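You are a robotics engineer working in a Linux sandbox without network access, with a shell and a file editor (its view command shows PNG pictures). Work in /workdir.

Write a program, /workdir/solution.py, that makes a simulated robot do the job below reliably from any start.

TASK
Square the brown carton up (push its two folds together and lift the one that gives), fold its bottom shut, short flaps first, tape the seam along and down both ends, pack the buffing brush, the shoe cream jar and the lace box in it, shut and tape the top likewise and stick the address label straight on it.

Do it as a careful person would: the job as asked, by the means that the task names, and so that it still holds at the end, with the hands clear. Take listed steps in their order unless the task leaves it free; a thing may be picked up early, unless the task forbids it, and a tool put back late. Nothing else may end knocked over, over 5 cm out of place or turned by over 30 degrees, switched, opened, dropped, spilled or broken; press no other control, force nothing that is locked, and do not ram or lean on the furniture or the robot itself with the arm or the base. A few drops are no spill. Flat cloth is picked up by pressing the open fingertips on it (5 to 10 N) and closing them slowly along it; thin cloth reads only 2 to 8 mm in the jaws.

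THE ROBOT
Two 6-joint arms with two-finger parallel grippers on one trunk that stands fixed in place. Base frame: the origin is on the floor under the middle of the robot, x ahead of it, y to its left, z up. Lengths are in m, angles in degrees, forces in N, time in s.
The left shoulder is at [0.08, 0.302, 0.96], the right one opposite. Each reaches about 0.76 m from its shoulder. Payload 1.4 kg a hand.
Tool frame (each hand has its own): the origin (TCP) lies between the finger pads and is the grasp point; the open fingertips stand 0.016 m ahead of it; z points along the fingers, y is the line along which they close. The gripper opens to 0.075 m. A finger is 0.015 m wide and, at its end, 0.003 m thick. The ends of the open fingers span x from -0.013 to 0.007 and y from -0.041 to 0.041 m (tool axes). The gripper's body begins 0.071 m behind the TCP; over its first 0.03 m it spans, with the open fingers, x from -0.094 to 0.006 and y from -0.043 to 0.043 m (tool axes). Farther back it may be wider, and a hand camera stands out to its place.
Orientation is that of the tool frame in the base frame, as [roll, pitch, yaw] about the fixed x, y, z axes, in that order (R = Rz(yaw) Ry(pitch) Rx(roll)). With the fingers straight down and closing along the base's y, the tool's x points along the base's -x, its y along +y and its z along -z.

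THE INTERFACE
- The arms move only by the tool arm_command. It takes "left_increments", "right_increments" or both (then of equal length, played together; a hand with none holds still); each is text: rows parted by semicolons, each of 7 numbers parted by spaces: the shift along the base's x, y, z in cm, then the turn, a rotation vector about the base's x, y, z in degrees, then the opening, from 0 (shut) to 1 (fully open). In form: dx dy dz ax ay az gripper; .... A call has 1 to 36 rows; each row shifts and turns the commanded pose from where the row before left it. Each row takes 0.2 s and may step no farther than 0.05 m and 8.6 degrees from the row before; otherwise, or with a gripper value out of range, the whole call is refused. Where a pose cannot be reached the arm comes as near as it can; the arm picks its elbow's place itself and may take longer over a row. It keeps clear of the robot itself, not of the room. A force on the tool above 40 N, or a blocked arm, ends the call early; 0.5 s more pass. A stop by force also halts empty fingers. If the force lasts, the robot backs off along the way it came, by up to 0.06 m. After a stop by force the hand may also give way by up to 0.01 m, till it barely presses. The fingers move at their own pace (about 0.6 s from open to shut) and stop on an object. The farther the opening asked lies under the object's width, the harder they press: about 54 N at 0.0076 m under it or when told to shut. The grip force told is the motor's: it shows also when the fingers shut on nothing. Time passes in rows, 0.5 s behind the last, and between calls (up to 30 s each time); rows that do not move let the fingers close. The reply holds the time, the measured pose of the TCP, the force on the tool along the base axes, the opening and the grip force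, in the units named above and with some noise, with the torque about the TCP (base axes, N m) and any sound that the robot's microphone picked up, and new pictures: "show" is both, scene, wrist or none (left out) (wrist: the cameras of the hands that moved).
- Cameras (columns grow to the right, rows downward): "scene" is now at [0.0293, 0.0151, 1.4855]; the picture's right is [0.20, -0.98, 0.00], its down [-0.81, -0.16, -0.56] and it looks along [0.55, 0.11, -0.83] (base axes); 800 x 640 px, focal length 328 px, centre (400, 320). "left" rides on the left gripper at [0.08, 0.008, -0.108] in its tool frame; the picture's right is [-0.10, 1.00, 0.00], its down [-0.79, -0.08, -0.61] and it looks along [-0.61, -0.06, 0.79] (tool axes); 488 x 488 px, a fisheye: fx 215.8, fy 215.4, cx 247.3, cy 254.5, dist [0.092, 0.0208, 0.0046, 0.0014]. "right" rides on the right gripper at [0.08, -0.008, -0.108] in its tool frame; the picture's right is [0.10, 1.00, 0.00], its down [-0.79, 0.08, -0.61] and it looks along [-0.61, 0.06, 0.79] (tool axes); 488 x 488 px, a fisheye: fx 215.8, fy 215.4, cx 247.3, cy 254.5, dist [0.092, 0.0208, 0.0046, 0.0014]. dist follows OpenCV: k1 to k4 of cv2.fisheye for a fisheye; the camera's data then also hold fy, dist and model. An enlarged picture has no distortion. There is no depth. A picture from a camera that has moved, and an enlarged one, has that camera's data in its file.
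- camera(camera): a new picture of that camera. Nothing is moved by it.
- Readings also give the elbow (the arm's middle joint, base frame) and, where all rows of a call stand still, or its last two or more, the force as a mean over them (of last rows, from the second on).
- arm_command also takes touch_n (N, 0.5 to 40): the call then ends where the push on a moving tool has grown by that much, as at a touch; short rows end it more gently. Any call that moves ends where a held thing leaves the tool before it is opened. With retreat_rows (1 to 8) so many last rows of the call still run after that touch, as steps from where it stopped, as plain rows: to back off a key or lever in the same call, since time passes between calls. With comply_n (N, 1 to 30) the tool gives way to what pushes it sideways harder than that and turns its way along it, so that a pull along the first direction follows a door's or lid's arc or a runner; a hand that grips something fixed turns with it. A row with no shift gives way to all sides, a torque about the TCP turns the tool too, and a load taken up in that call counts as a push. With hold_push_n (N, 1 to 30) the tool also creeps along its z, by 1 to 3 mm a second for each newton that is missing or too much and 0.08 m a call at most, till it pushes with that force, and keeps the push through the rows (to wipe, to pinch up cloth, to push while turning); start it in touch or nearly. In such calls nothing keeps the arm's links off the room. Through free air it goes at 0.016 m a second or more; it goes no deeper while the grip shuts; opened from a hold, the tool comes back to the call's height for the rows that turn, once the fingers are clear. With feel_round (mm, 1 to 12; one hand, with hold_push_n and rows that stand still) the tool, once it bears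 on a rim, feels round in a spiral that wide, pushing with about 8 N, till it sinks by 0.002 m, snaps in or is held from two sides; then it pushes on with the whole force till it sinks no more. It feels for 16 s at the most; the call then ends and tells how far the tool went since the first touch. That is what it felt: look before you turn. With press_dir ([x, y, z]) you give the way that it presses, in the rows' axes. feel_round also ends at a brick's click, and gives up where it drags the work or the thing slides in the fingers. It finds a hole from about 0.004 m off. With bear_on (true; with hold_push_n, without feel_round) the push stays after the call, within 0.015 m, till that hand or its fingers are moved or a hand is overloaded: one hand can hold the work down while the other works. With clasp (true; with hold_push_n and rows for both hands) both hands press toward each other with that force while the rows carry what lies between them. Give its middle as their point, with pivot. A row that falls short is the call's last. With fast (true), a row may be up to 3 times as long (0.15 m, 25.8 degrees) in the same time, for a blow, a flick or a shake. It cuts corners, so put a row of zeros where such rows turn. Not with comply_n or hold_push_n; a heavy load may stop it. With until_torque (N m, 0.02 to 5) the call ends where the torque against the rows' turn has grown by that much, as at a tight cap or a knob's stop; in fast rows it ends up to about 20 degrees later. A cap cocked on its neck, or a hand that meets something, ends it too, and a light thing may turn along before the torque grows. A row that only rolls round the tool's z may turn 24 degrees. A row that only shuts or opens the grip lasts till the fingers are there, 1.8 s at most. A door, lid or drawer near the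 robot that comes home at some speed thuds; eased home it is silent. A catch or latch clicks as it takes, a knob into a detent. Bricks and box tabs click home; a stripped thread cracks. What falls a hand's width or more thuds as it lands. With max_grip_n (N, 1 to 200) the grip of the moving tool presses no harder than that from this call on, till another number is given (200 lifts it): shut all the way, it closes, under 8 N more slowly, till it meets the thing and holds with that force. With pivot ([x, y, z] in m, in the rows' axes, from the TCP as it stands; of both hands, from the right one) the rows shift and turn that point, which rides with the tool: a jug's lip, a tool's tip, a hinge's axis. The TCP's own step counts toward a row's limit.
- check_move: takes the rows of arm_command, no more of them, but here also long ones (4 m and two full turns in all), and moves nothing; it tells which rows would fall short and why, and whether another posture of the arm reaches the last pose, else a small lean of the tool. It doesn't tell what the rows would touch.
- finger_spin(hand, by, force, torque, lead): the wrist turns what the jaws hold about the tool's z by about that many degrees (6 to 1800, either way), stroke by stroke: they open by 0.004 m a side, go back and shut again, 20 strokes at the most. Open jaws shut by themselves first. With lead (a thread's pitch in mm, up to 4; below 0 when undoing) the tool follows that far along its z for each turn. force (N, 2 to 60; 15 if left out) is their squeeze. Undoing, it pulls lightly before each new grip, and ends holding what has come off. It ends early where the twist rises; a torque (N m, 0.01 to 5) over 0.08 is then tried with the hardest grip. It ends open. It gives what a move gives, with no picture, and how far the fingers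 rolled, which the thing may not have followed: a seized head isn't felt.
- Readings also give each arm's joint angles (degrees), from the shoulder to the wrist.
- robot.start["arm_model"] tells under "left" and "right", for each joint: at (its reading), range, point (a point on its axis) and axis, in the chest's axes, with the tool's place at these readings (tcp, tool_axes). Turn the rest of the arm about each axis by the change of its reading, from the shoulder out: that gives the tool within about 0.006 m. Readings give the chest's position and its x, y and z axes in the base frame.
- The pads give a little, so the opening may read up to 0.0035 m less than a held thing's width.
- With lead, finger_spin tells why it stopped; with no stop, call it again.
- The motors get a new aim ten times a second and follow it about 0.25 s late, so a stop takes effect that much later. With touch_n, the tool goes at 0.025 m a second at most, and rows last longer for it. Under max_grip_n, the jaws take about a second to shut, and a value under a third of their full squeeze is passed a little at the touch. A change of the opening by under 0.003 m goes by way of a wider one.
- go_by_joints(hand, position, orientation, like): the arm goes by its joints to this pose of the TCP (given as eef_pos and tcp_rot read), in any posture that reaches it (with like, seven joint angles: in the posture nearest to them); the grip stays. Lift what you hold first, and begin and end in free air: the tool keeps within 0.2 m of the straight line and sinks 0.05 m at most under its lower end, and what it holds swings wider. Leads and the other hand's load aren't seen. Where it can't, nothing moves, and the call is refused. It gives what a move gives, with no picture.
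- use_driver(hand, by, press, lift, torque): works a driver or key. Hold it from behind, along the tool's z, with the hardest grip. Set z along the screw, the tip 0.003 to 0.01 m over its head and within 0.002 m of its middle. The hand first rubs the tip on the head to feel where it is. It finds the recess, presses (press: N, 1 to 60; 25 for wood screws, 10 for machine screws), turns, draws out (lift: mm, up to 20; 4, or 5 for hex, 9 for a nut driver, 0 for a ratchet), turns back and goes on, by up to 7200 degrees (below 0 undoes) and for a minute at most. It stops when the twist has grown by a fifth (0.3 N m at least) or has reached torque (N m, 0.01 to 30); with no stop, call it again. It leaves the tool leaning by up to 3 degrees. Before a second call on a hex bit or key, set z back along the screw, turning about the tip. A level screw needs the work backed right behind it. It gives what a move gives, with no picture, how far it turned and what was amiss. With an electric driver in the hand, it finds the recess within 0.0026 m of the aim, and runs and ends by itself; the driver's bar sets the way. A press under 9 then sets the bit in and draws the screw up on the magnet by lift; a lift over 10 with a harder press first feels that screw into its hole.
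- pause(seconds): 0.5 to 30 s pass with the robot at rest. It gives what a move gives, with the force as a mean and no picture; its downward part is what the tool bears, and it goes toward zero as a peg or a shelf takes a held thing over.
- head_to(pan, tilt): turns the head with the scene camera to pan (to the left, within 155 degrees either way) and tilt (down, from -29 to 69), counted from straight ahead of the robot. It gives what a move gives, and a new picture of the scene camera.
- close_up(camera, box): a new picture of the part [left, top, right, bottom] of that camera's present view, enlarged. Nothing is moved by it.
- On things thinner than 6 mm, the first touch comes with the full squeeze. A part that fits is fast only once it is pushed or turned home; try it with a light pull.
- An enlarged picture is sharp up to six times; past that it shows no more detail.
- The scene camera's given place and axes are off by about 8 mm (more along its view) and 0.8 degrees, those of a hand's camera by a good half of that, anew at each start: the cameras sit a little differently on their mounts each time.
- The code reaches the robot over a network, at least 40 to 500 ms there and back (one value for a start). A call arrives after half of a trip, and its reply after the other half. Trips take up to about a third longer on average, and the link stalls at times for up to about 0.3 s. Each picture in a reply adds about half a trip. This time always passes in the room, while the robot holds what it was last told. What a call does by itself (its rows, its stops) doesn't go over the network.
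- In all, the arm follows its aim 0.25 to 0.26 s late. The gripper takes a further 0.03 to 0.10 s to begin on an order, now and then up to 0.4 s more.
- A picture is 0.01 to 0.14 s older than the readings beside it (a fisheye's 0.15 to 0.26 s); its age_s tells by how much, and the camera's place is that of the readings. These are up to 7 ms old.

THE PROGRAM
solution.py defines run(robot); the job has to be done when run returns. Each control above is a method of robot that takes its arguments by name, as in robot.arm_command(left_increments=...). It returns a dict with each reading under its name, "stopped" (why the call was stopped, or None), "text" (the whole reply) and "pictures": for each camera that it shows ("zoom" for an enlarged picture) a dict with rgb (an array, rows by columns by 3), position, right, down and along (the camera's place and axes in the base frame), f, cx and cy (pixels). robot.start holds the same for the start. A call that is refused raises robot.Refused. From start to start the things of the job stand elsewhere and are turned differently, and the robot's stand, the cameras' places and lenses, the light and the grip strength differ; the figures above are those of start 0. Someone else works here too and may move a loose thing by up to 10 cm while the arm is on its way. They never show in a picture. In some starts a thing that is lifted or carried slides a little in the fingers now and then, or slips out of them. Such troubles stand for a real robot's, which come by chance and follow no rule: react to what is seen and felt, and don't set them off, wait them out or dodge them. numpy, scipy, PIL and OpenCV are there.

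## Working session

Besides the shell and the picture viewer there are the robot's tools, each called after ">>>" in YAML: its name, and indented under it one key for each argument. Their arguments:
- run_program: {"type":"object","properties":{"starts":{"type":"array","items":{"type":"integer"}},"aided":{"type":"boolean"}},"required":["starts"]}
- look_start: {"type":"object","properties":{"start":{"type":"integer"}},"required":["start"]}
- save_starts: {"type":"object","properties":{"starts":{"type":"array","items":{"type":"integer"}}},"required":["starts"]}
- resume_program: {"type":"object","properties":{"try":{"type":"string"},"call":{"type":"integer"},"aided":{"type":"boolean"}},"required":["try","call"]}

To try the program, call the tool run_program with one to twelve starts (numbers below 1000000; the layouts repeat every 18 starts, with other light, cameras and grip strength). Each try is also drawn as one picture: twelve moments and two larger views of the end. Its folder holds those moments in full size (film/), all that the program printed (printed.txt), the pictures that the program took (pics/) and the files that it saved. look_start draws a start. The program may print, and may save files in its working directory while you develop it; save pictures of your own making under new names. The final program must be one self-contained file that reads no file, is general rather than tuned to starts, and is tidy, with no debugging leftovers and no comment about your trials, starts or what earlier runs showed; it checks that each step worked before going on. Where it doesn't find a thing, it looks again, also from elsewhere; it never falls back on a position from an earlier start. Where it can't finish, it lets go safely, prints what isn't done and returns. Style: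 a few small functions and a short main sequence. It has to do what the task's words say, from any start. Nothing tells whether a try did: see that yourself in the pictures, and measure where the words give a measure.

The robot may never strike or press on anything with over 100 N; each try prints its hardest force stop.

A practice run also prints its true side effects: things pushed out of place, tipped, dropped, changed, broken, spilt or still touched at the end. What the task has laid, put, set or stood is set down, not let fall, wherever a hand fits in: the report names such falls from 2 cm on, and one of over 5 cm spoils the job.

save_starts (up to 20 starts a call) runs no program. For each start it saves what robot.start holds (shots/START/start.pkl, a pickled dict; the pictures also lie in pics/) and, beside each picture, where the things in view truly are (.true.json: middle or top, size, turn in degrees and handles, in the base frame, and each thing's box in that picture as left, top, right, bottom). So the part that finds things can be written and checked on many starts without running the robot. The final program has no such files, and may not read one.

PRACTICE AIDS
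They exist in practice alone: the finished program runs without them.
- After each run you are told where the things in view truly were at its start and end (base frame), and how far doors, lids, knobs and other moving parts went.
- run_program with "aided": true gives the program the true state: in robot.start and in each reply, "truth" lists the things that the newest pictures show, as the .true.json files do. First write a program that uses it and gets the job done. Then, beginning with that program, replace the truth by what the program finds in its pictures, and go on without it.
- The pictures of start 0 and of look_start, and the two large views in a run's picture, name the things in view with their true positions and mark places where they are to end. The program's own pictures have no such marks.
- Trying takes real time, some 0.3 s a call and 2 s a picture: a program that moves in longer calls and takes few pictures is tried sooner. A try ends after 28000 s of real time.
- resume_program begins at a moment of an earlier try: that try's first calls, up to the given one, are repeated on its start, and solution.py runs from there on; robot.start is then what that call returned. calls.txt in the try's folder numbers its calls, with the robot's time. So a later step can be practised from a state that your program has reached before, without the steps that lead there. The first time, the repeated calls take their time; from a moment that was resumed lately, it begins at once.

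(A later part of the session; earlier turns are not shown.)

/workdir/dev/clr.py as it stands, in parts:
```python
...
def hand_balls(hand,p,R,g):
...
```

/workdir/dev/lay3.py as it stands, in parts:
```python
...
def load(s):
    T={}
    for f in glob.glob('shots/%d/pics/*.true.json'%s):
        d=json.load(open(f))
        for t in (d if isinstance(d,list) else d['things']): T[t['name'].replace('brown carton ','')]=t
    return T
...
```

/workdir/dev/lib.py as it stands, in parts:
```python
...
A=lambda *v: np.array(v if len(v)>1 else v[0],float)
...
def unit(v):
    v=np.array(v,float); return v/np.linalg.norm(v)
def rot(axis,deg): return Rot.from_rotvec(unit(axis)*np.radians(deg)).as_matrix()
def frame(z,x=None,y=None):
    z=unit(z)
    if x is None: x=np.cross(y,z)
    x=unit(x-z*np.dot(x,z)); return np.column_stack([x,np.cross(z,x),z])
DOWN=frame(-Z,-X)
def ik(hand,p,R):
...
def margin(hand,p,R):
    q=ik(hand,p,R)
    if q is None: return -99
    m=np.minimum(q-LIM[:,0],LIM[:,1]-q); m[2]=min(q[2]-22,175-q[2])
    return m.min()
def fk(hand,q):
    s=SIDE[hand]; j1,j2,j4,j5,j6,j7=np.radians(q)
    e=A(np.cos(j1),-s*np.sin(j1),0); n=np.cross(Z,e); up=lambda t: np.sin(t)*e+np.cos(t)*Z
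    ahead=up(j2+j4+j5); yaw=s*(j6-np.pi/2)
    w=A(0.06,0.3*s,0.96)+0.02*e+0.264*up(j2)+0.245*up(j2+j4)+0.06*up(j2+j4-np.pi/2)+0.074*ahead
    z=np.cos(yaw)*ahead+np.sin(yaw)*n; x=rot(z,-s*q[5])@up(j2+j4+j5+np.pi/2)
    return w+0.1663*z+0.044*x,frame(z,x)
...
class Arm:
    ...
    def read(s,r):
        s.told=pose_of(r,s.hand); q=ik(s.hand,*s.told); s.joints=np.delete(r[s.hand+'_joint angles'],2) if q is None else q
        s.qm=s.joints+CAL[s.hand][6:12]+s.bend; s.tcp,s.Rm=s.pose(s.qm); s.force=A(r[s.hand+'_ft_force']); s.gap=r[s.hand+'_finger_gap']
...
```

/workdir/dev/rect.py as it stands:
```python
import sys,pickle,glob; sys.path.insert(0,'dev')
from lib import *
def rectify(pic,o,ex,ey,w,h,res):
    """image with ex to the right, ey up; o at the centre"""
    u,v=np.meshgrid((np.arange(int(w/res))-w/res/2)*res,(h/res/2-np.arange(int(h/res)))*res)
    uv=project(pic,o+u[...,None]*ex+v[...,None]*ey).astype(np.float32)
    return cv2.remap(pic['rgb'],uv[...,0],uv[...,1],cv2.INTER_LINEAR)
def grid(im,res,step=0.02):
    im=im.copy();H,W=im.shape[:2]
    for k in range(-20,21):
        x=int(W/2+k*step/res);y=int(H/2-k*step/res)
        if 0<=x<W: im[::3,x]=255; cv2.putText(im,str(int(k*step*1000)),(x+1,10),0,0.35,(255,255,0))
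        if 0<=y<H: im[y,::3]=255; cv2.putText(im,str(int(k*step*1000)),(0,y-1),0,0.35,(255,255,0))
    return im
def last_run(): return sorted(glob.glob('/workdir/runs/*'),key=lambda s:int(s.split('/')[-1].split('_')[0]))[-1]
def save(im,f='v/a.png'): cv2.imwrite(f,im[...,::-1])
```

View /workdir/v/m.png

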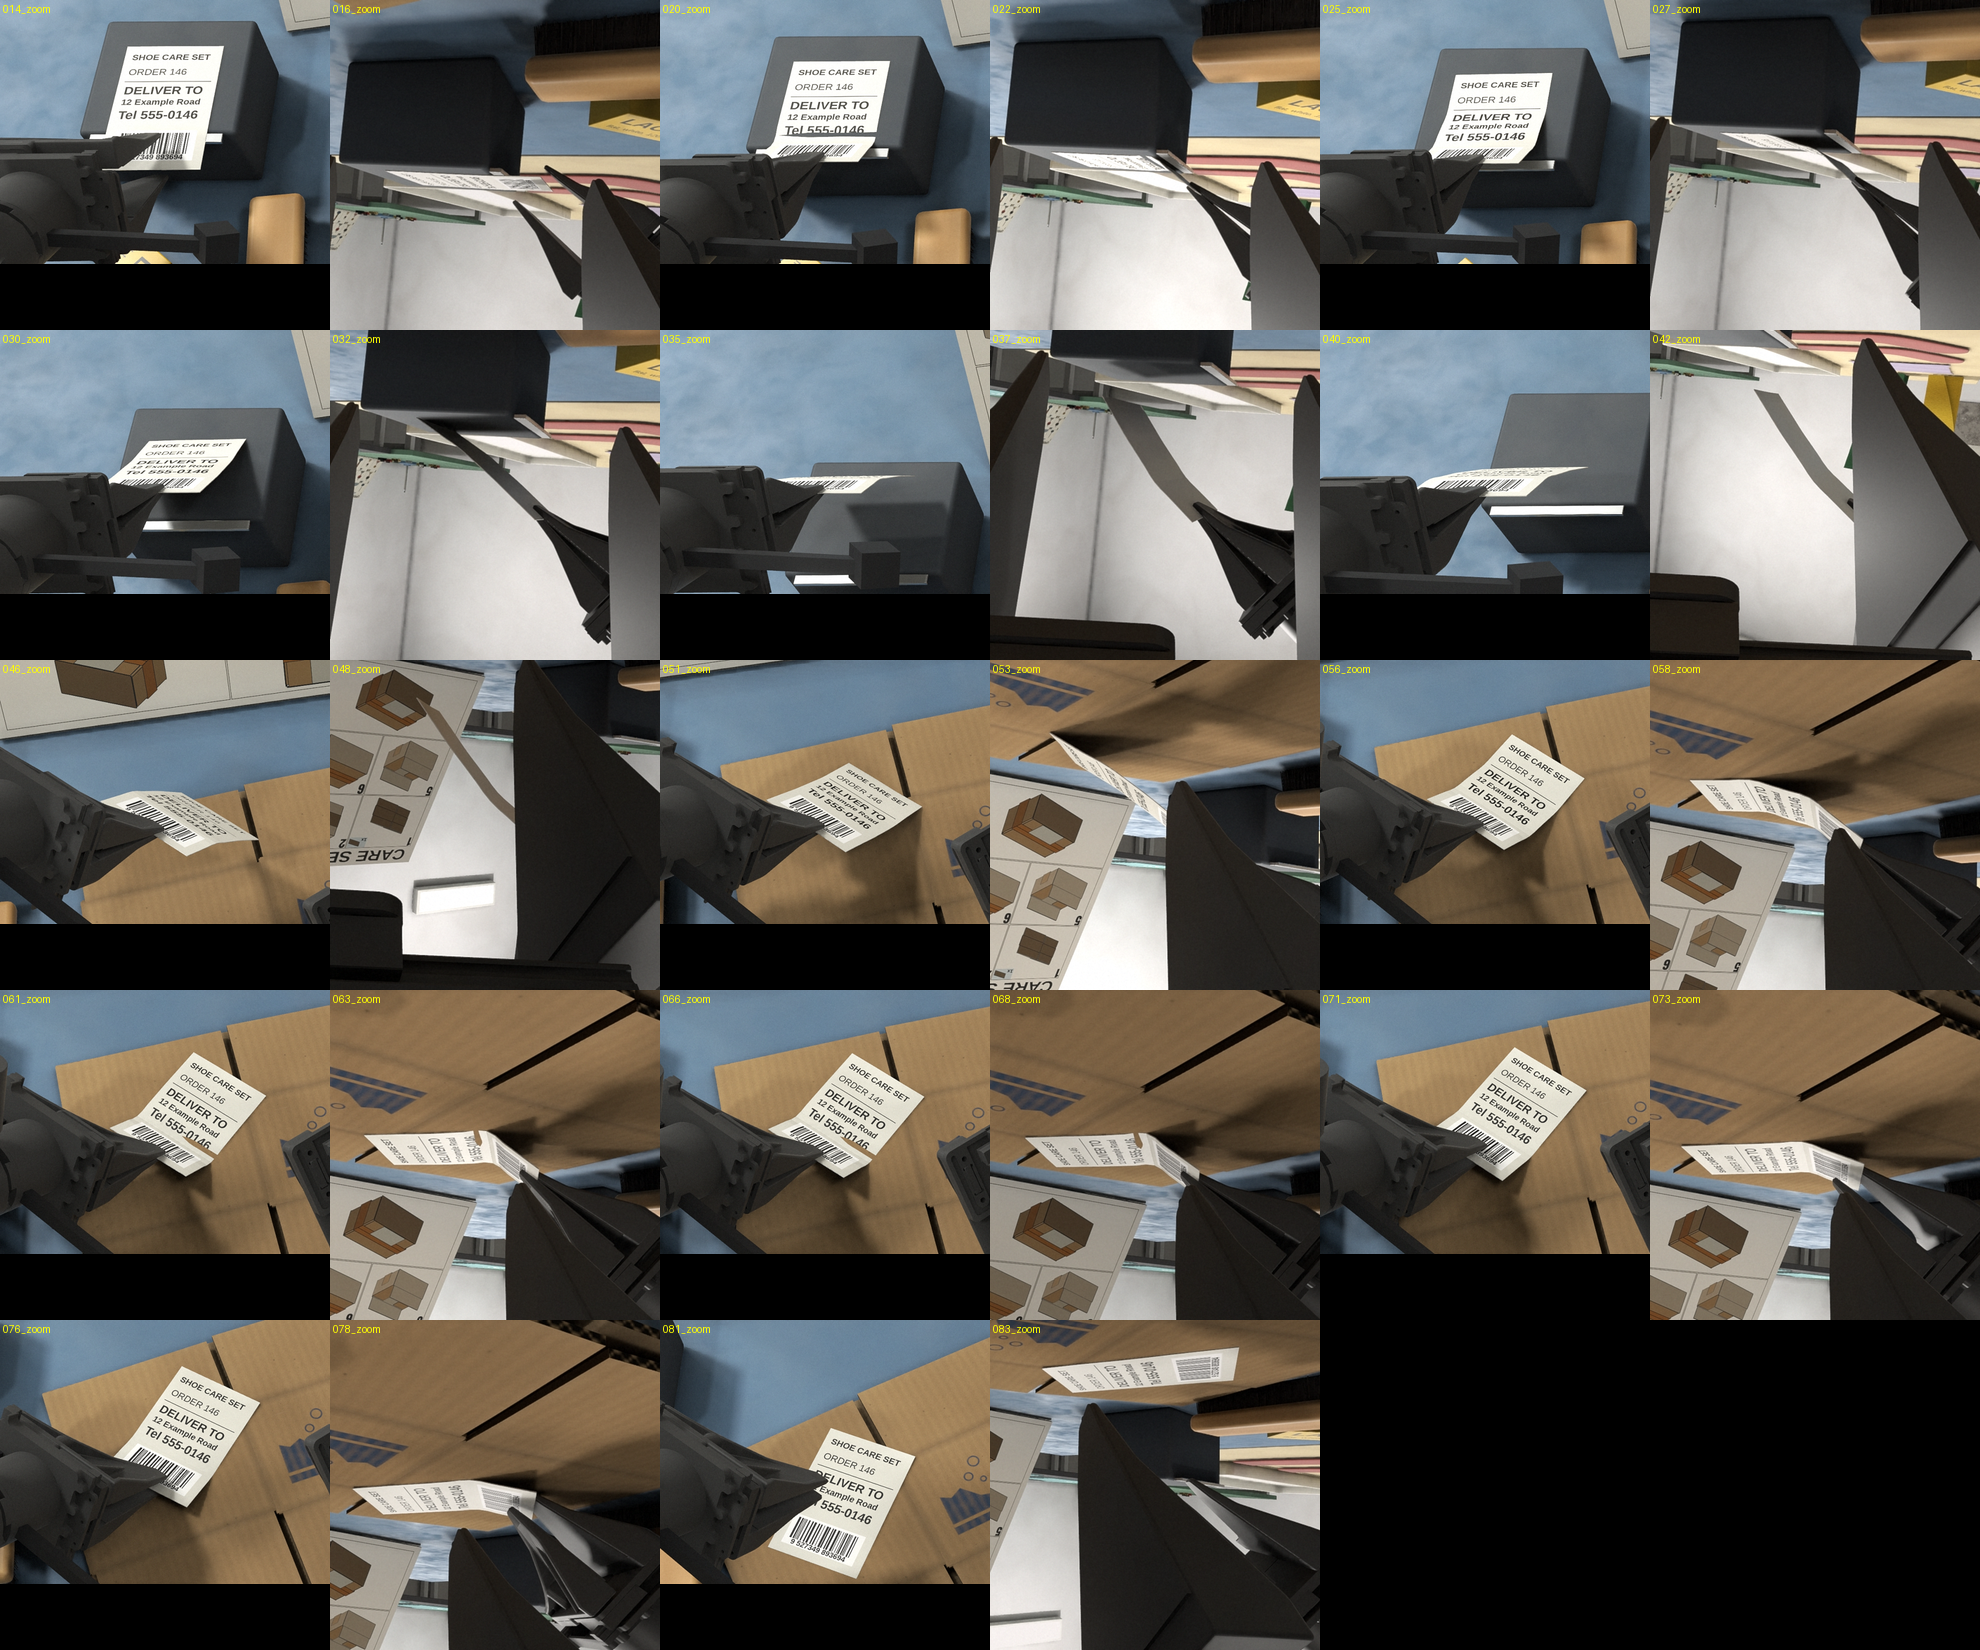

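```bash
cd /workdir; for d in runs/041_*; do echo $d; ls -l --time-style=full-iso $d/pics | awk 'NR==2{print $7} END{print $7}'; ls -l --time-style=full-iso $d | awk '{print $7,$9}' | tr '\n' ' '; echo; tail -1 $d/calls.txt | cut -c1-150; done; cat runs/041_start14/printed.txt | head -20
```

```text
runs/041_start14
00:00:00.000000000
00:00:00.000000000
  21:00:51.742407099 cal.pkl 00:00:00.000000000 calls.txt 21:01:06.498407805 film 00:00:00.000000000 film.png 21:00:48.130670985 pics 21:00:51.746407100 printed.txt 20:57:06.226892903 solution.py 
110 152.8 s arm_command
runs/041_start21
00:00:00.000000000
00:00:00.000000000
  00:00:00.000000000 calls.txt 20:57:17.814396872 film 00:00:00.000000000 film.png 20:57:09.898201084 pics 20:57:09.918396495 printed.txt 20:57:05.643336173 solution.py 
2 2.1 s camera
runs/041_start4
00:00:00.000000000
00:00:00.000000000
  00:00:00.000000000 calls.txt 20:57:18.418396901 film 00:00:00.000000000 film.png 20:57:11.189379268 pics 20:57:11.206396556 printed.txt 20:57:06.737242013 solution.py 
2 2.5 s camera
runs/041_start8
00:00:00.000000000
00:00:00.000000000
  00:00:00.000000000 calls.txt 20:57:17.902396877 film 00:00:00.000000000 film.png 20:57:10.522929605 pics 20:57:10.546396525 printed.txt 20:57:06.368587194 solution.py 
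2 2.4 s camera
55 ['stopped', 'text', 'taken', 'truth', 'pictures']
```

```bash
cd /workdir; sed -n '/^def run/,$p' runs/041_start14/solution.py; grep -n -B2 -A14 'POSES\|VIEWS' runs/041_start14/solution.py | head -50; cat dev/lay3.py | head -40; cat dev/mont.py
```

```text
def run(robot):
    import pickle
    b=Bot(robot); rng=np.random.default_rng(1); park(b); pic=b.cam(); leaf=A(b.truth['leaflet']['centre']); out=[]
    def keep(kind,pic): out.append(dict(kind=kind,pic=pic,r={k:v for k,v in b.r.items() if k not in('pictures','text','truth')}))
    keep('scene',pic); keep('scene',b.zoom('scene',leaf,110,pic)); keep('scene',b.zoom('scene',A(0.45,0,0.74),130,pic))
    for h,s in SIDE.items():
        a=b.arm[h]; poses=[]
        while len(poses)<26:
            p=A(rng.uniform(0.3,0.5),s*rng.uniform(-0.08,0.3),rng.uniform(0.88,1.02))
            R=rot(Z,-s*rng.uniform(-30,110))@rot(Y,rng.uniform(10,90))@rot(X,rng.uniform(-180,180))@frame(X,-Z)
            cam=p+R@A(0.08,0,-0.108)
            if margin(h,p,R)<10 or unit(leaf-cam)@R@A(-0.61,0,0.79)<0.82 or (p+R@A(-0.044,0,-0.2))[0]<0.27: continue
            poses.append((p,R,ik(h,p,R)))
        while poses:
            i=min(range(len(poses)),key=lambda i:abs(poses[i][2]-a.q).max()); p,R,q=poses.pop(i)
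            low=min(fk(h,a.q+(q-a.q)*t)[0][2] for t in np.linspace(0,1,9)); far=max(fk(h,a.q+(q-a.q)*t)[0][0] for t in np.linspace(0,1,9))
            if low<0.86 or far>0.56: continue
            travel(b,h,p,R); r=robot.camera(camera=h); b.r={**b.r,**r}; keep(h,r['pictures'][h])
        travel(b,h,A(0.3,0.33*s,0.97),DOWN)
    pickle.dump(dict(views=out,truth=b.truth,model=robot.start['arm_model']),open('cal.pkl','wb'))
    print(len(out),list(r))
import os,pickle,glob,json; os.chdir('/workdir')
exec(open('dev/rect.py').read())
def load(s):
    T={}
    for f in glob.glob('shots/%d/pics/*.true.json'%s):
        d=json.load(open(f))
        for t in (d if isinstance(d,list) else d['things']): T[t['name'].replace('brown carton ','')]=t
    return T
def rect(c,sz,yaw):
    a=np.radians(yaw);u=np.array([np.cos(a),np.sin(a)]);v=np.array([-u[1],u[0]])
    return np.array([np.array(c[:2])+i*u*sz[0]/2+j*v*sz[1]/2 for i,j in((1,1),(1,-1),(-1,-1),(-1,1))])
if __name__=='__main__':
  res=0.0026; ims=[]; L={}
  for s in range(18):
    st=pickle.load(open('shots/%d/start.pkl'%s,'rb')); pic=st['pictures']['scene']; T=load(s)
    o=A(0.55,0,TABLE); im=rectify(pic,o,-Y,X,1.6,0.85,res); H,W=im.shape[:2]
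    P=lambda p:np.stack([W/2-p[...,1]/res,H/2-(p[...,0]-0.55)/res],-1).round().astype(np.int32)
    f=im.astype(float); blue=((f[...,2]>1.22*f[...,0]+4)).astype(np.uint8); blue=cv2.morphologyEx(blue,cv2.MORPH_OPEN,np.ones((5,5)))
    n,lab,stt,_=cv2.connectedComponentsWithStats(blue); keep=np.isin(lab,[i for i in range(1,n) if stt[i,4]>1500])
    vs,us=np.nonzero(keep); xy=np.c_[0.55+(H/2-vs)*res,(W/2-us)*res]
    best=None
    for yaw in np.arange(-20,20,0.25):
        Q=xy@rot(Z,yaw)[:2,:2]; lo=np.percentile(Q[:,0],0.3); sc=Q[:,0].mean()-lo
        if best is None or sc<best[0]: best=(sc,yaw,lo,np.percentile(Q[:,1],0.1),np.percentile(Q[:,1],99.9))
    _,yaw,lo,r,l=best; F=rot(Z,yaw)[:2,:2]
    cv2.polylines(im,[P(np.array([[lo,r],[lo,l],[lo+0.72,l],[lo+0.72,r]])@F.T)],True,(255,255,0))
    w=T['back wall']; a=-np.array(w['axis'][:2]); lv=np.array([-a[1],a[0]]); c=np.array(w['pivot'][:2])+lv*0.185; cy=np.degrees(np.arctan2(a[1],a[0]))
    cv2.polylines(im,[P(rect(c,(0.254,0.37),cy))],True,(255,128,0))
    out='%2d edge %.3f yaw %5.1f y %.2f %.2f | flat %.2f %.2f %3.0f |'%(s,lo,yaw,r,l,*c,cy); L[s]=dict(table=(lo,yaw,r,l),flat=(c,cy))
    for k,col in(('red tape gun',(255,0,0)),('label feeder',(255,255,255)),('leaflet',(255,0,255)),('buffing brush',(0,255,0)),('lace box',(255,220,0)),('shoe cream jar',(0,255,255))):
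        if k in T:
            t=T[k]; cv2.polylines(im,[P(rect(t['centre'],t['size'],t['yaw']))],True,col); L[s][k]=t
            out+=' %s %.2f %.2f %4.0f'%(k.split()[-1][:4],*t['centre'][:2],t['yaw'])
    cv2.circle(im,tuple(map(int,P(A(0.4,0)))),3,(255,255,255),-1); cv2.putText(im,str(s),(5,20),0,0.7,(255,255,0),2); ims.append(im); print(out)
  save(np.vstack([np.hstack(ims[i:i+3]) for i in range(0,18,3)])); pickle.dump(L,open('dev/layouts.pkl','wb'))
import sys,glob,re
from PIL import Image,ImageDraw
# mont.py RUN pattern cols width [from] [to]; scene pictures are cropped to the work area
run=sorted(glob.glob('/workdir/runs/%s*'%sys.argv[1]))[-1] if sys.argv[1]!='-' else sorted(glob.glob('/workdir/runs/*'),key=lambda s:int(s.split('/')[-1].split('_')[0]))[-1]
fs=sorted((f for f in glob.glob(run+'/pics/*.png') if re.search(sys.argv[2],f.split('/')[-1])),key=lambda f:int(f.split('/')[-1].split('_')[0]))
cols=int(sys.argv[3]);w=int(sys.argv[4])
a=int(sys.argv[5]) if len(sys.argv)>5 else 0; b=int(sys.argv[6]) if len(sys.argv)>6 else None
fs=fs[a:b]
ims=[Image.open(f).convert('RGB') for f in fs]; ims=[i.crop((200,130,600,450)) if 'scene' in f else i for i,f in zip(ims,fs)]
ims=[i.resize((w,i.height*w//i.width),Image.LANCZOS) for i in ims]
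h=max(i.height for i in ims)
M=Image.new('RGB',(cols*w,h*((len(ims)+cols-1)//cols)))
for i,(im,f) in enumerate(zip(ims,fs)):
    ImageDraw.Draw(im).text((3,3),f.split('/')[-1][:-4],fill=(255,255,0)); M.paste(im,((i%cols)*w,(i//cols)*h))
M.save('/workdir/v/m.png'); print(run,len(fs),M.size)
```

```bash
cd /workdir; cat > /tmp/l2.py <<'E'
import pickle,cv2,numpy as np
ims=[]
for s in range(18):
    d=pickle.load(open('shots/%d/start.pkl'%s,'rb')); im=d['pictures']['scene']['rgb'][...,::-1][40:560].copy()
    im=cv2.resize(im,(480,312),interpolation=cv2.INTER_AREA); cv2.putText(im,str(s),(5,25),0,0.9,(0,255,255),2); ims.append(im)
    print(s,d['left_eef_pos'],d['right_eef_pos'],d['head pan, tilt'])
ims+=[ims[0]*0]*2
cv2.imwrite('v/a.png',np.vstack([np.hstack(ims[i:i+4]) for i in range(0,20,4)]))
E
python3 /tmp/l2.py
```

```text
0 [0.3222, 0.339, 0.9549] [0.2694, -0.0389, 0.9567] [11.3, 56.1]
1 [0.3516, 0.1778, 0.9563] [0.3223, -0.0842, 0.9564] [0.9, 59.5]
2 [0.3185, 0.3286, 0.9553] [0.2708, -0.0342, 0.956] [-1.2, 62.2]
3 [0.2198, 0.5096, 1.0219] [0.2675, -0.0569, 0.9559] [3.6, 58.1]
4 [0.3601, 0.3316, 0.9556] [0.2707, -0.0256, 0.9571] [4.2, 62.0]
5 [0.2378, 0.4898, 0.9866] [0.316, -0.1029, 0.956] [-7.5, 48.9]
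6 [0.3497, 0.1846, 0.956] [0.2671, -0.0671, 0.9877] [2.3, 56.8]
7 [0.2762, 0.2823, 1.0158] [0.2722, -0.0186, 0.9805] [-0.2, 59.3]
8 [0.3469, 0.3026, 0.9841] [0.2669, -0.0607, 0.956] [3.8, 57.3]
9 [0.347, 0.1874, 0.9558] [0.3078, -0.1278, 0.957] [-9.0, 61.9]
10 [0.2834, 0.1757, 0.9969] [0.3066, -0.1288, 0.9815] [-8.8, 65.9]
11 [0.3349, 0.2079, 0.9815] [0.3153, -0.1129, 0.956] [-8.0, 60.6]
12 [0.3668, 0.2669, 0.9559] [0.2679, -0.0585, 0.956] [-0.1, 61.9]
13 [0.3084, 0.1313, 0.9563] [0.3069, -0.1283, 0.9565] [-9.6, 62.9]
14 [0.2537, 0.1045, 1.0138] [0.3165, -0.1017, 0.9561] [-10.2, 60.8]
15 [0.2689, 0.58, 0.9562] [0.2688, -0.0413, 0.9564] [0.5, 56.1]
16 [0.2483, 0.4753, 1.0198] [0.3067, -0.1306, 0.9558] [-7.3, 58.1]
17 [0.3391, 0.2038, 0.9553] [0.2684, -0.0426, 0.9565] [-5.3, 61.7]
```

View /workdir/v/a.png

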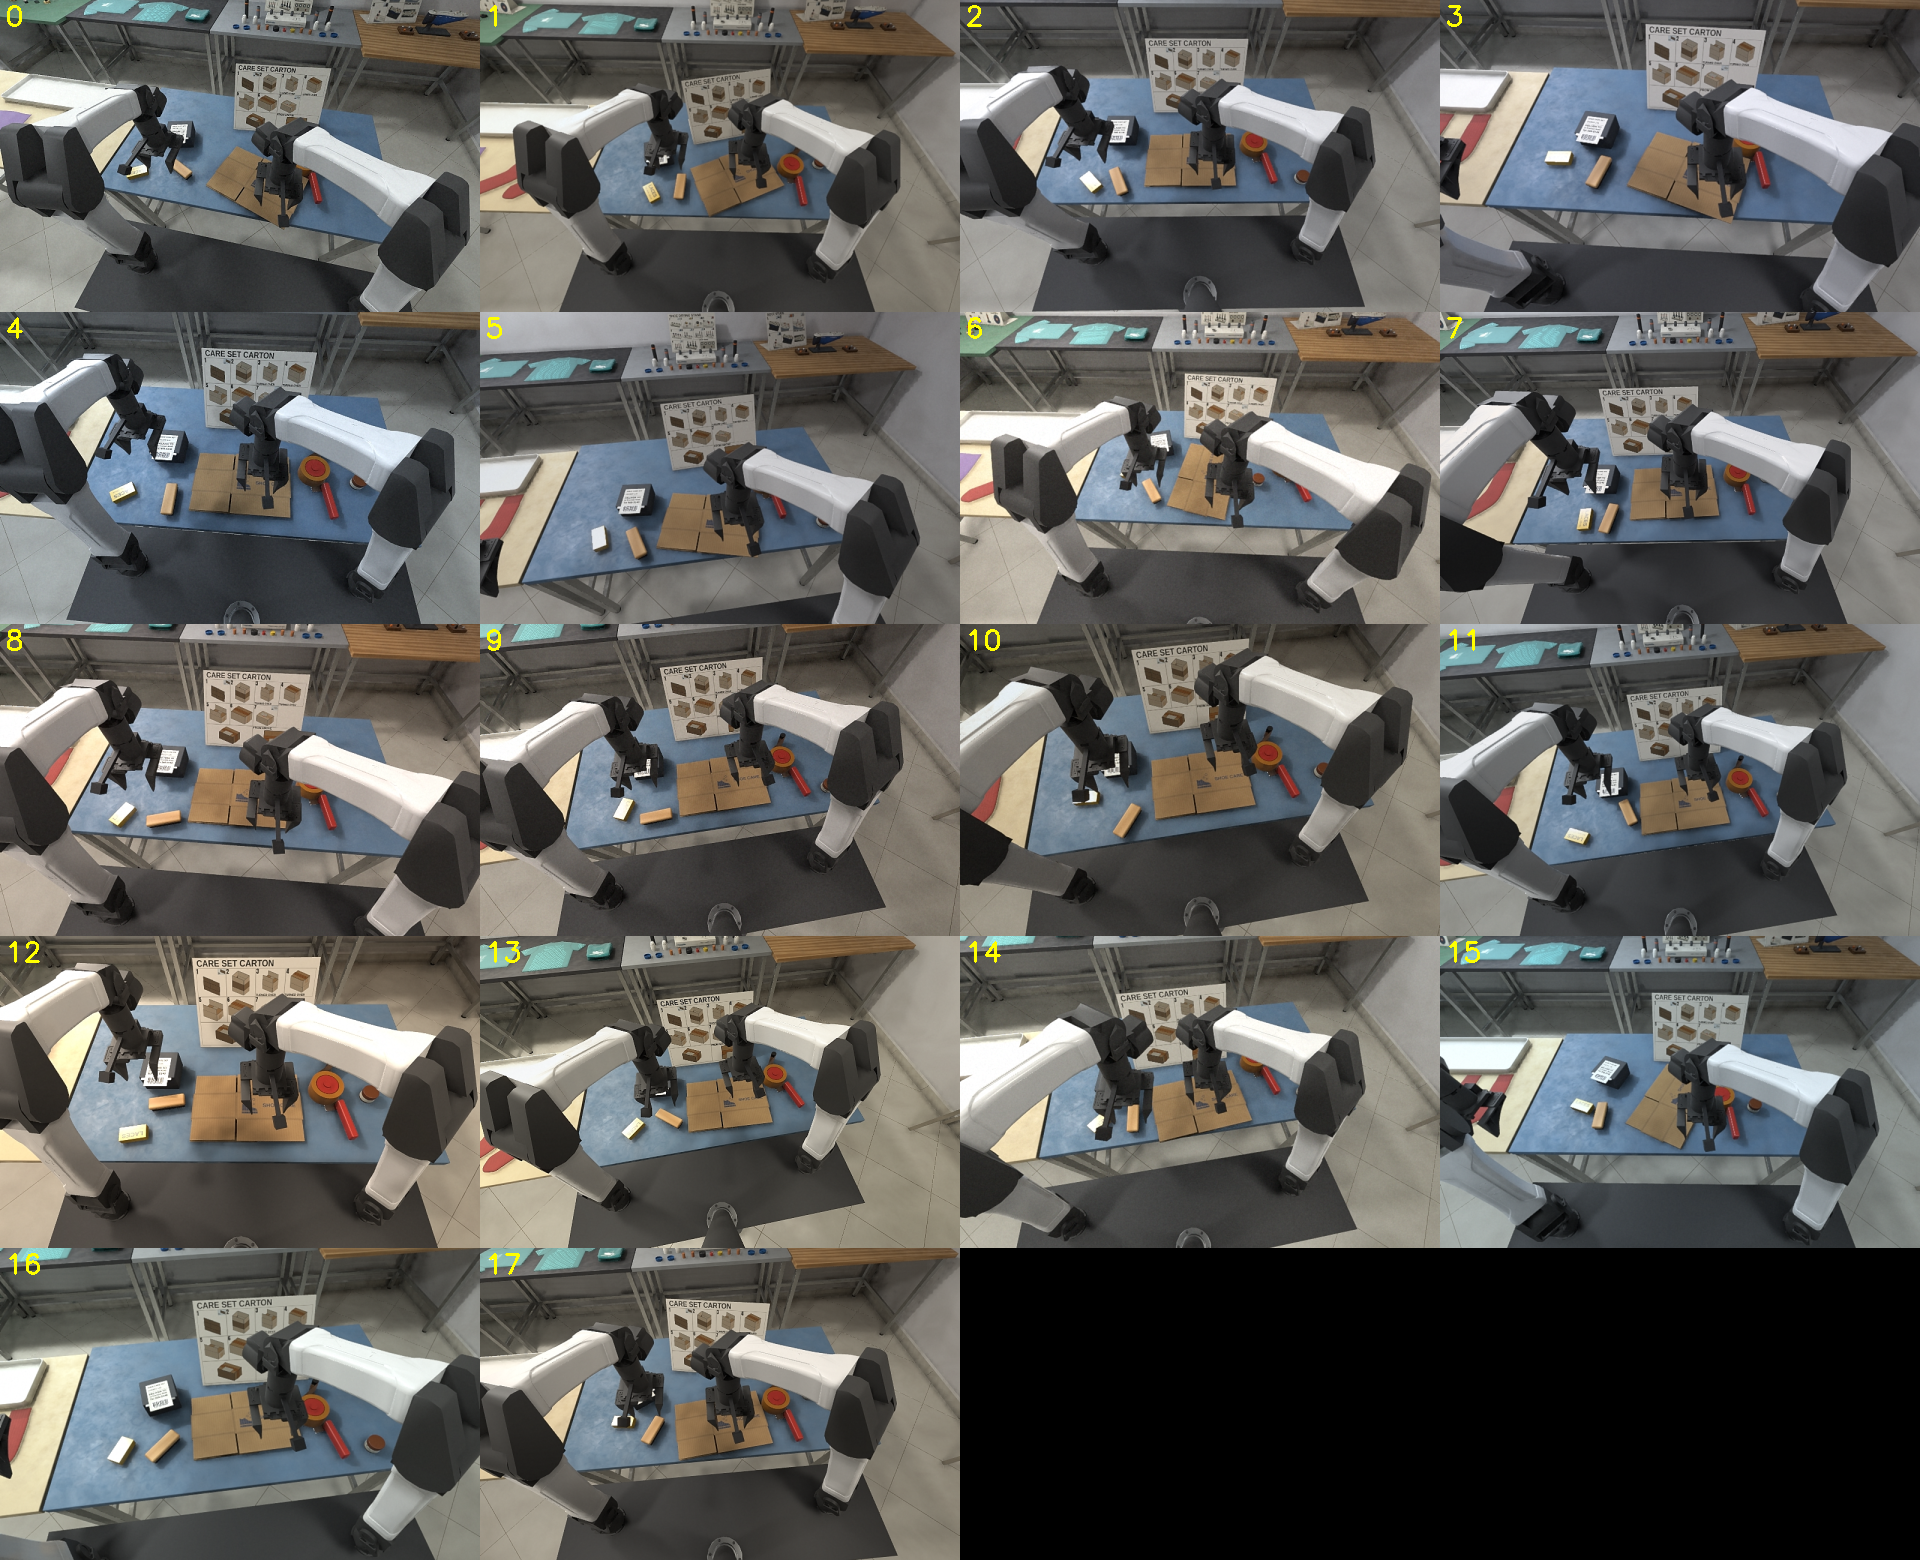

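```bash
cd /workdir; for r in 026 030 032 063 066 067; do echo "## $r"; sed -n '/^def run/,$p' runs/${r}_start14/solution.py | cut -c1-260; done; grep -h 'text\|heard' runs/067_start14/printed.txt | head -3; python3 - <<'E'
import pickle
d=pickle.load(open('shots/14/start.pkl','rb')); print(d['text']); print({k:v for k,v in d['pictures']['left'].items() if k!='rgb'})
E
grep -h '>>' runs/0[3-6]*/printed.txt | sed 's/^ *>> t[0-9]* //' | cut -c1-170 | sed 's/[0-9.]\+/N/g' | sort | uniq -c | sort -rn | head -24
```

```text
## 026
def run(robot):
    b=Bot(robot)
    b.go(to(A(0.36,0.25,0.9),DOWN,1),to(A(0.36,-0.35,0.9),DOWN,1))
    shift_thing(b,'left','buffing brush',(0.36,0.43))
    a,l,z0=crack(b)
    swing(b,a,l,z0)
    b.go(to(A(0.3,0.33,0.97),DOWN,1),to(A(0.3,-0.33,0.97),DOWN,1)); b.carton('later')
## 030
def run(robot):
    b=Bot(robot); resync(b); b.go(right=to(A(0.3,-0.5,0.97)))
    p,G,K=take_gun(b,-1,15); b.go(right=to(p+Z*0.05),v=0.05); b.rep('lifted',['right']); r=robot.pause(seconds=1); print(r['right_ft_force'],r['right_wrist_torque']); b.cam(); gun_pose(b); b.cam('right')
    lay_gun(b,A(0.49,-0.42,p[2]),rot(Z,-103),K)
    b.go(right=to(R=rot(Z,-15)@DOWN),w=90)
    p,G,K=take_gun(b,1,10); b.go(right=to(p+Z*0.08),v=0.05); b.rep('lifted',['right']); b.cam(); gun_pose(b)
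    u=rot(Z,112)@X; at=K.T@(ROLLER-GRIP)
    b.go(right=[to(A(0.42,-0.40,0.95),rot(Z,-150)@K),to(A(0.44,-0.33,1.1),gun_R(u,90)@K)]); b.R.use(at); b.rep('up',['right']); b.cam(); print(b.truth['red tape gun']); b.zoom('scene',b.R.now(),90,b.last); b.cam('right')
    r=robot.pause(seconds=1); print(r['right_ft_force'],r['right_wrist_torque'])
    b.go(right=to(R=gun_R(u,45)@K)); b.rep('45',['right']); b.cam(); print(b.truth['red tape gun']); b.zoom('scene',b.R.now(),90,b.last); b.cam('right')
    r=robot.pause(seconds=1); print(r['right_ft_force'],r['right_wrist_torque'])
## 032
def run(robot):
    b=Bot(robot); resync(b); b.go(right=to(A(0.35,-0.35,0.95),DOWN))
    tip(b,(0.403,-0.045),4,0,(0.41,-0.04),0)
    tip(b,(0.41,-0.04),0,1,(0.445,-0.04),30,turn=0)
    park(b); b.carton('stands')
## 063
def run(robot):
    CAL.update(CAL14); b=Bot(robot); resync(b); b.truth.setdefault('red tape gun',dict(centre=[0.491,-0.479,0.769],yaw=-105,tilt=0))
    longs(b,(0.45,-0.11),42); c,yaw=stand_pose(b); b.rep()
    if b.truth['back bottom flap']['now']<88: return
    K=tape(b,c,yaw); print('TAPED')
    stow_gun(b,K,A(0.491,-0.479,0.769),-105)
    b.go(right=to(A(0.40,-0.38,0.95),aim(45,60),0,at=TIP),w=70)
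    c,yaw=stand_pose(b); slide(b,c,yaw,(0.40,0),0)
    c,yaw=stand_pose(b); tip(b,c[:2],yaw,1,(0.40,0),0,shut=True)
    b.carton('k2'); print(b.truth['inside'],b.truth['brown carton'])
    tip(b,b.truth['inside']['top'][:2],0,2,(0.40,0),0,shut=True)
## 066
def run(robot):
    CAL.update(CAL14); b=Bot(robot); resync(b); park(b,w=60)
    for k,c,y in(('buffing brush',[0.359,0.426,0.757],-6),('shoe cream jar',[0.392,-0.531,0.761],0),('lace box',[0.405,0.299,0.752],126)): b.truth.setdefault(k,dict(centre=c,yaw=y,tilt=0))
    for name in PLACES: pack(b,name)
## 067
def run(robot):
    CAL.update(CAL14); b=Bot(robot); resync(b); b.truth.setdefault('red tape gun',dict(centre=[0.498,-0.48,0.769],yaw=-105,tilt=0))
    crease(b,'left'); crease(b,'right'); deep(b,'left'); deep(b,'right'); b.carton('shorts')
    longs(b,(0.45,-0.11),42); c,yaw=stand_pose(b); b.rep()
    if b.truth['back top flap']['now']<88: return
    K=tape(b,c,yaw); print('TAPED')
    stow_gun(b,K,A(0.491,-0.479,0.769),-105); park(b,w=60); b.carton('end')
   >> t806 ['heard: rip']
   >> t812 ['heard: rip']
   >> t816 ['heard: rip']
t: 0.0
left_eef_pos: [0.2537, 0.1045, 1.0138]
left_tcp_rot: [179.9, 0.6, 179.8]
left_ft_force: [-0.1, 0.1, 0.0]
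left_wrist_torque: [-0.01, -0.04, -0.03]
left_finger_gap: 0.075
left_grip_force: 0.1
left_joint angles: [39.7, 7.9, 0.0, 88.4, 83.4, 90.4, 39.5]
left_elbow: [0.103, 0.264, 1.2219]
right_eef_pos: [0.3165, -0.1017, 0.9561]
right_tcp_rot: [179.5, -0.1, -179.8]
right_ft_force: [0.3, 0.2, -2.2]
right_wrist_torque: [0.02, 0.04, 0.03]
right_finger_gap: 0.075
right_grip_force: 0.1
right_joint angles: [33.2, 19.4, 0.0, 87.3, 73.2, 89.5, 33.0]
right_elbow: [0.1501, -0.2412, 1.209]
chest position: [0.0002, -0.0, 0.96]
chest axes: [[1.0, 0.0, 0.0], [0.0, 1.0, 0.0], [0.0, 0.0, 1.0]]
head pan, tilt: [-10.2, 60.8]
{'position': array([0.1722, 0.113 , 1.1203]), 'right': array([0.1021, 0.9948, 0.0027]), 'down': array([ 0.7811, -0.0818,  0.6191]), 'along': array([ 0.6161, -0.0612, -0.7853]), 'f': 215.8, 'cx': 247.3, 'cy': 254.5, 'fy': 215.4, 'dist': array([0.092 , 0.0208, 0.0046, 0.0014]), 'model': 'fisheye', 'age_s': 0.209}
     59 ['heard: rip']
      6 ['stopped in row N (left hand): the arm was blocked (hand on something outside); the commanded pose is now the measured one']
      5 ['left hand out of reach, approached as far as the arm can: row N (row N: the arm would meet the other arm; short by N m and N degrees)', 'right hand out of reach, 
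      4 ['left hand out of reach, approached as far as the arm can: row N (row N: the arm would meet the other arm; short by N m and N degrees)']
      4 ['heard: snap']
      2 ['stopped in row N (left hand): the held thing left the tool; the commanded pose is now the measured one']
      1 ['the left forearm leant on something, up to N N']
      1 ['the left forearm leant on something, up to N N', 'heard: snap']
      1 ['stopped in row N (right hand): the force on the tool passed its limit at N N (the readings are from after the stop); the commanded pose is now the measured one']
      1 ['stopped in row N (left hand): the force on the tool passed its limit at N N (the readings are from after the stop); the commanded pose is now the measured one']
      1 ['heard: snap, rip']
      1 ['heard: snap', 'stopped in row N (left hand): the force on the tool passed its limit at N N (the readings are from after the stop); the commanded pose is now the measur
      1 ["left hand out of reach, approached as far as the arm can: row N (row N: the arm would meet the robot's body; short by N m and N degrees)"]
```

```bash
cd /workdir; cat > /tmp/p1.py <<'E'
exec(open('dev/clr.py').read())
rng=np.random.default_rng(3); h='left'; C=[]
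look=A(0.68,-0.0,0.83)
while len(C)<1500:
    p=A(rng.uniform(0.3,0.48),rng.uniform(-0.05,0.3),rng.uniform(0.89,1.02))
    R=rot(Z,-rng.uniform(-30,110))@rot(Y,rng.uniform(15,90))@rot(X,rng.uniform(-180,180))@frame(X,-Z)
    cam=p+R@A(0.08,0,-0.108); q=ik(h,p,R)
    if margin(h,p,R)<12 or unit(look-cam)@R@A(-0.61,0,0.79)<0.80: continue
    B=hand_balls(h,p,R,1)
    if (B[:,0]-B[:,3]).min()<0.2 or (B[:,2]-B[:,3]).min()<0.86 or (B[:,0]+B[:,3]).max()>0.54: continue
    C.append(q.round())
C=np.array(C); print(C.min(0),C.max(0)); W=1/C.std(0)
sel=[0]
for _ in range(13): sel.append(int(np.argmax(np.min([np.linalg.norm((C-C[i])*W,axis=1) for i in sel],0))))
Q=list(C[sel]); home=ik(h,A(0.3,0.33,0.97),DOWN)
def safe(a,b):
    for t in np.linspace(0,1,9):
        B=hand_balls(h,*fk(h,a+(b-a)*t),1)
        if (B[:,2]-B[:,3]).min()<0.85 or (B[:,0]+B[:,3]).max()>0.56 or (B[:,0]-B[:,3]).min()<0.17: return False
    return True
N=[home]+Q; D=np.array([[abs(a-b).max()+(0 if safe(a,b) else 1000) for a in N] for b in N])
best=None
for it in range(300):
    o=[0]+list(1+rng.permutation(len(Q)))+[0]; imp=True
    while imp:
        imp=False
        for i in range(1,len(o)-2):
            for j in range(i+1,len(o)-1):
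                if D[o[i-1],o[j]]+D[o[i],o[j+1]]<D[o[i-1],o[i]]+D[o[j],o[j+1]]-1e-9: o[i:j+1]=o[i:j+1][::-1]; imp=True
    c=sum(D[a,b] for a,b in zip(o,o[1:]))
    if best is None or c<best[0]: best=c,o
print(best[0],home)
for i in best[1][1:-1]: print(tuple(int(x) for x in N[i]),fk(h,N[i])[0].round(2),fk(h,N[i])[1][:,2].round(1))
for p in(A(0.12,0.58,0.97),A(0.17,0.55,0.97),A(0.3,0.33,0.97)): print(p,ik(h,p,rot(Z,np.degrees(np.arctan2(p[1]-0.3,p[0]-0.06)))@DOWN))
E
python3 /tmp/p1.py
```

```text
[ -30.   -3.   38.  -57.   15. -106.] [ 62.  56. 147.  76. 162. 106.]
871.9699911917185 [ -6.03     2.9732 103.8202  73.2066  90.      -6.03  ]
(56, 35, 104, -10, 138, -96) [ 0.47 -0.03  0.94] [ 0.9 -0.  -0.4]
(25, 3, 124, 7, 127, -99) [0.48 0.25 1.  ] [ 0.8  0.3 -0.6]
(-6, 1, 126, 6, 57, -59) [0.48 0.28 0.95] [ 0.7 -0.5 -0.6]
(-19, 27, 93, 65, 17, -92) [0.46 0.28 0.96] [ 0.3 -0.9 -0.3]
(28, 31, 61, 74, 81, -63) [0.46 0.1  1.  ] [ 0.1 -0.3 -1. ]
(24, 4, 99, 65, 95, -34) [0.35 0.21 0.99] [ 0.2 -0.  -1. ]
(53, 56, 49, 61, 148, 23) [ 0.46 -0.02  0.92] [ 0.8  0.4 -0.5]
(42, 28, 79, 62, 99, 106) [ 0.39 -0.02  0.94] [ 0.2 -0.  -1. ]
(40, 13, 121, 3, 128, 95) [0.45 0.06 0.92] [ 0.8  0.1 -0.6]
(14, 22, 142, -57, 72, 62) [0.47 0.11 0.9 ] [ 0.8 -0.5 -0.3]
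(22, 29, 108, 2, 54, 102) [ 0.46 -0.01  0.92] [ 0.3 -0.7 -0.6]
(13, 0, 118, 40, 46, 98) [0.35 0.08 1.01] [ 0.1 -0.7 -0.7]
(-30, 14, 136, 28, 19, 77) [0.36 0.28 0.95] [ 0.5 -0.8 -0.3]
(21, 45, 76, 46, 30, 31) [ 0.42 -0.    0.93] [-0.2 -0.8 -0.5]
[0.12 0.58 0.97] [-77.9052  12.74    92.6566  74.6034  90.      -0.    ]
[0.17 0.55 0.97] [-66.2505   9.8322  96.1603  74.0075  90.       0.    ]
[0.3  0.33 0.97] [ -7.125    3.0355 103.7544  73.21    90.      -0.    ]
```

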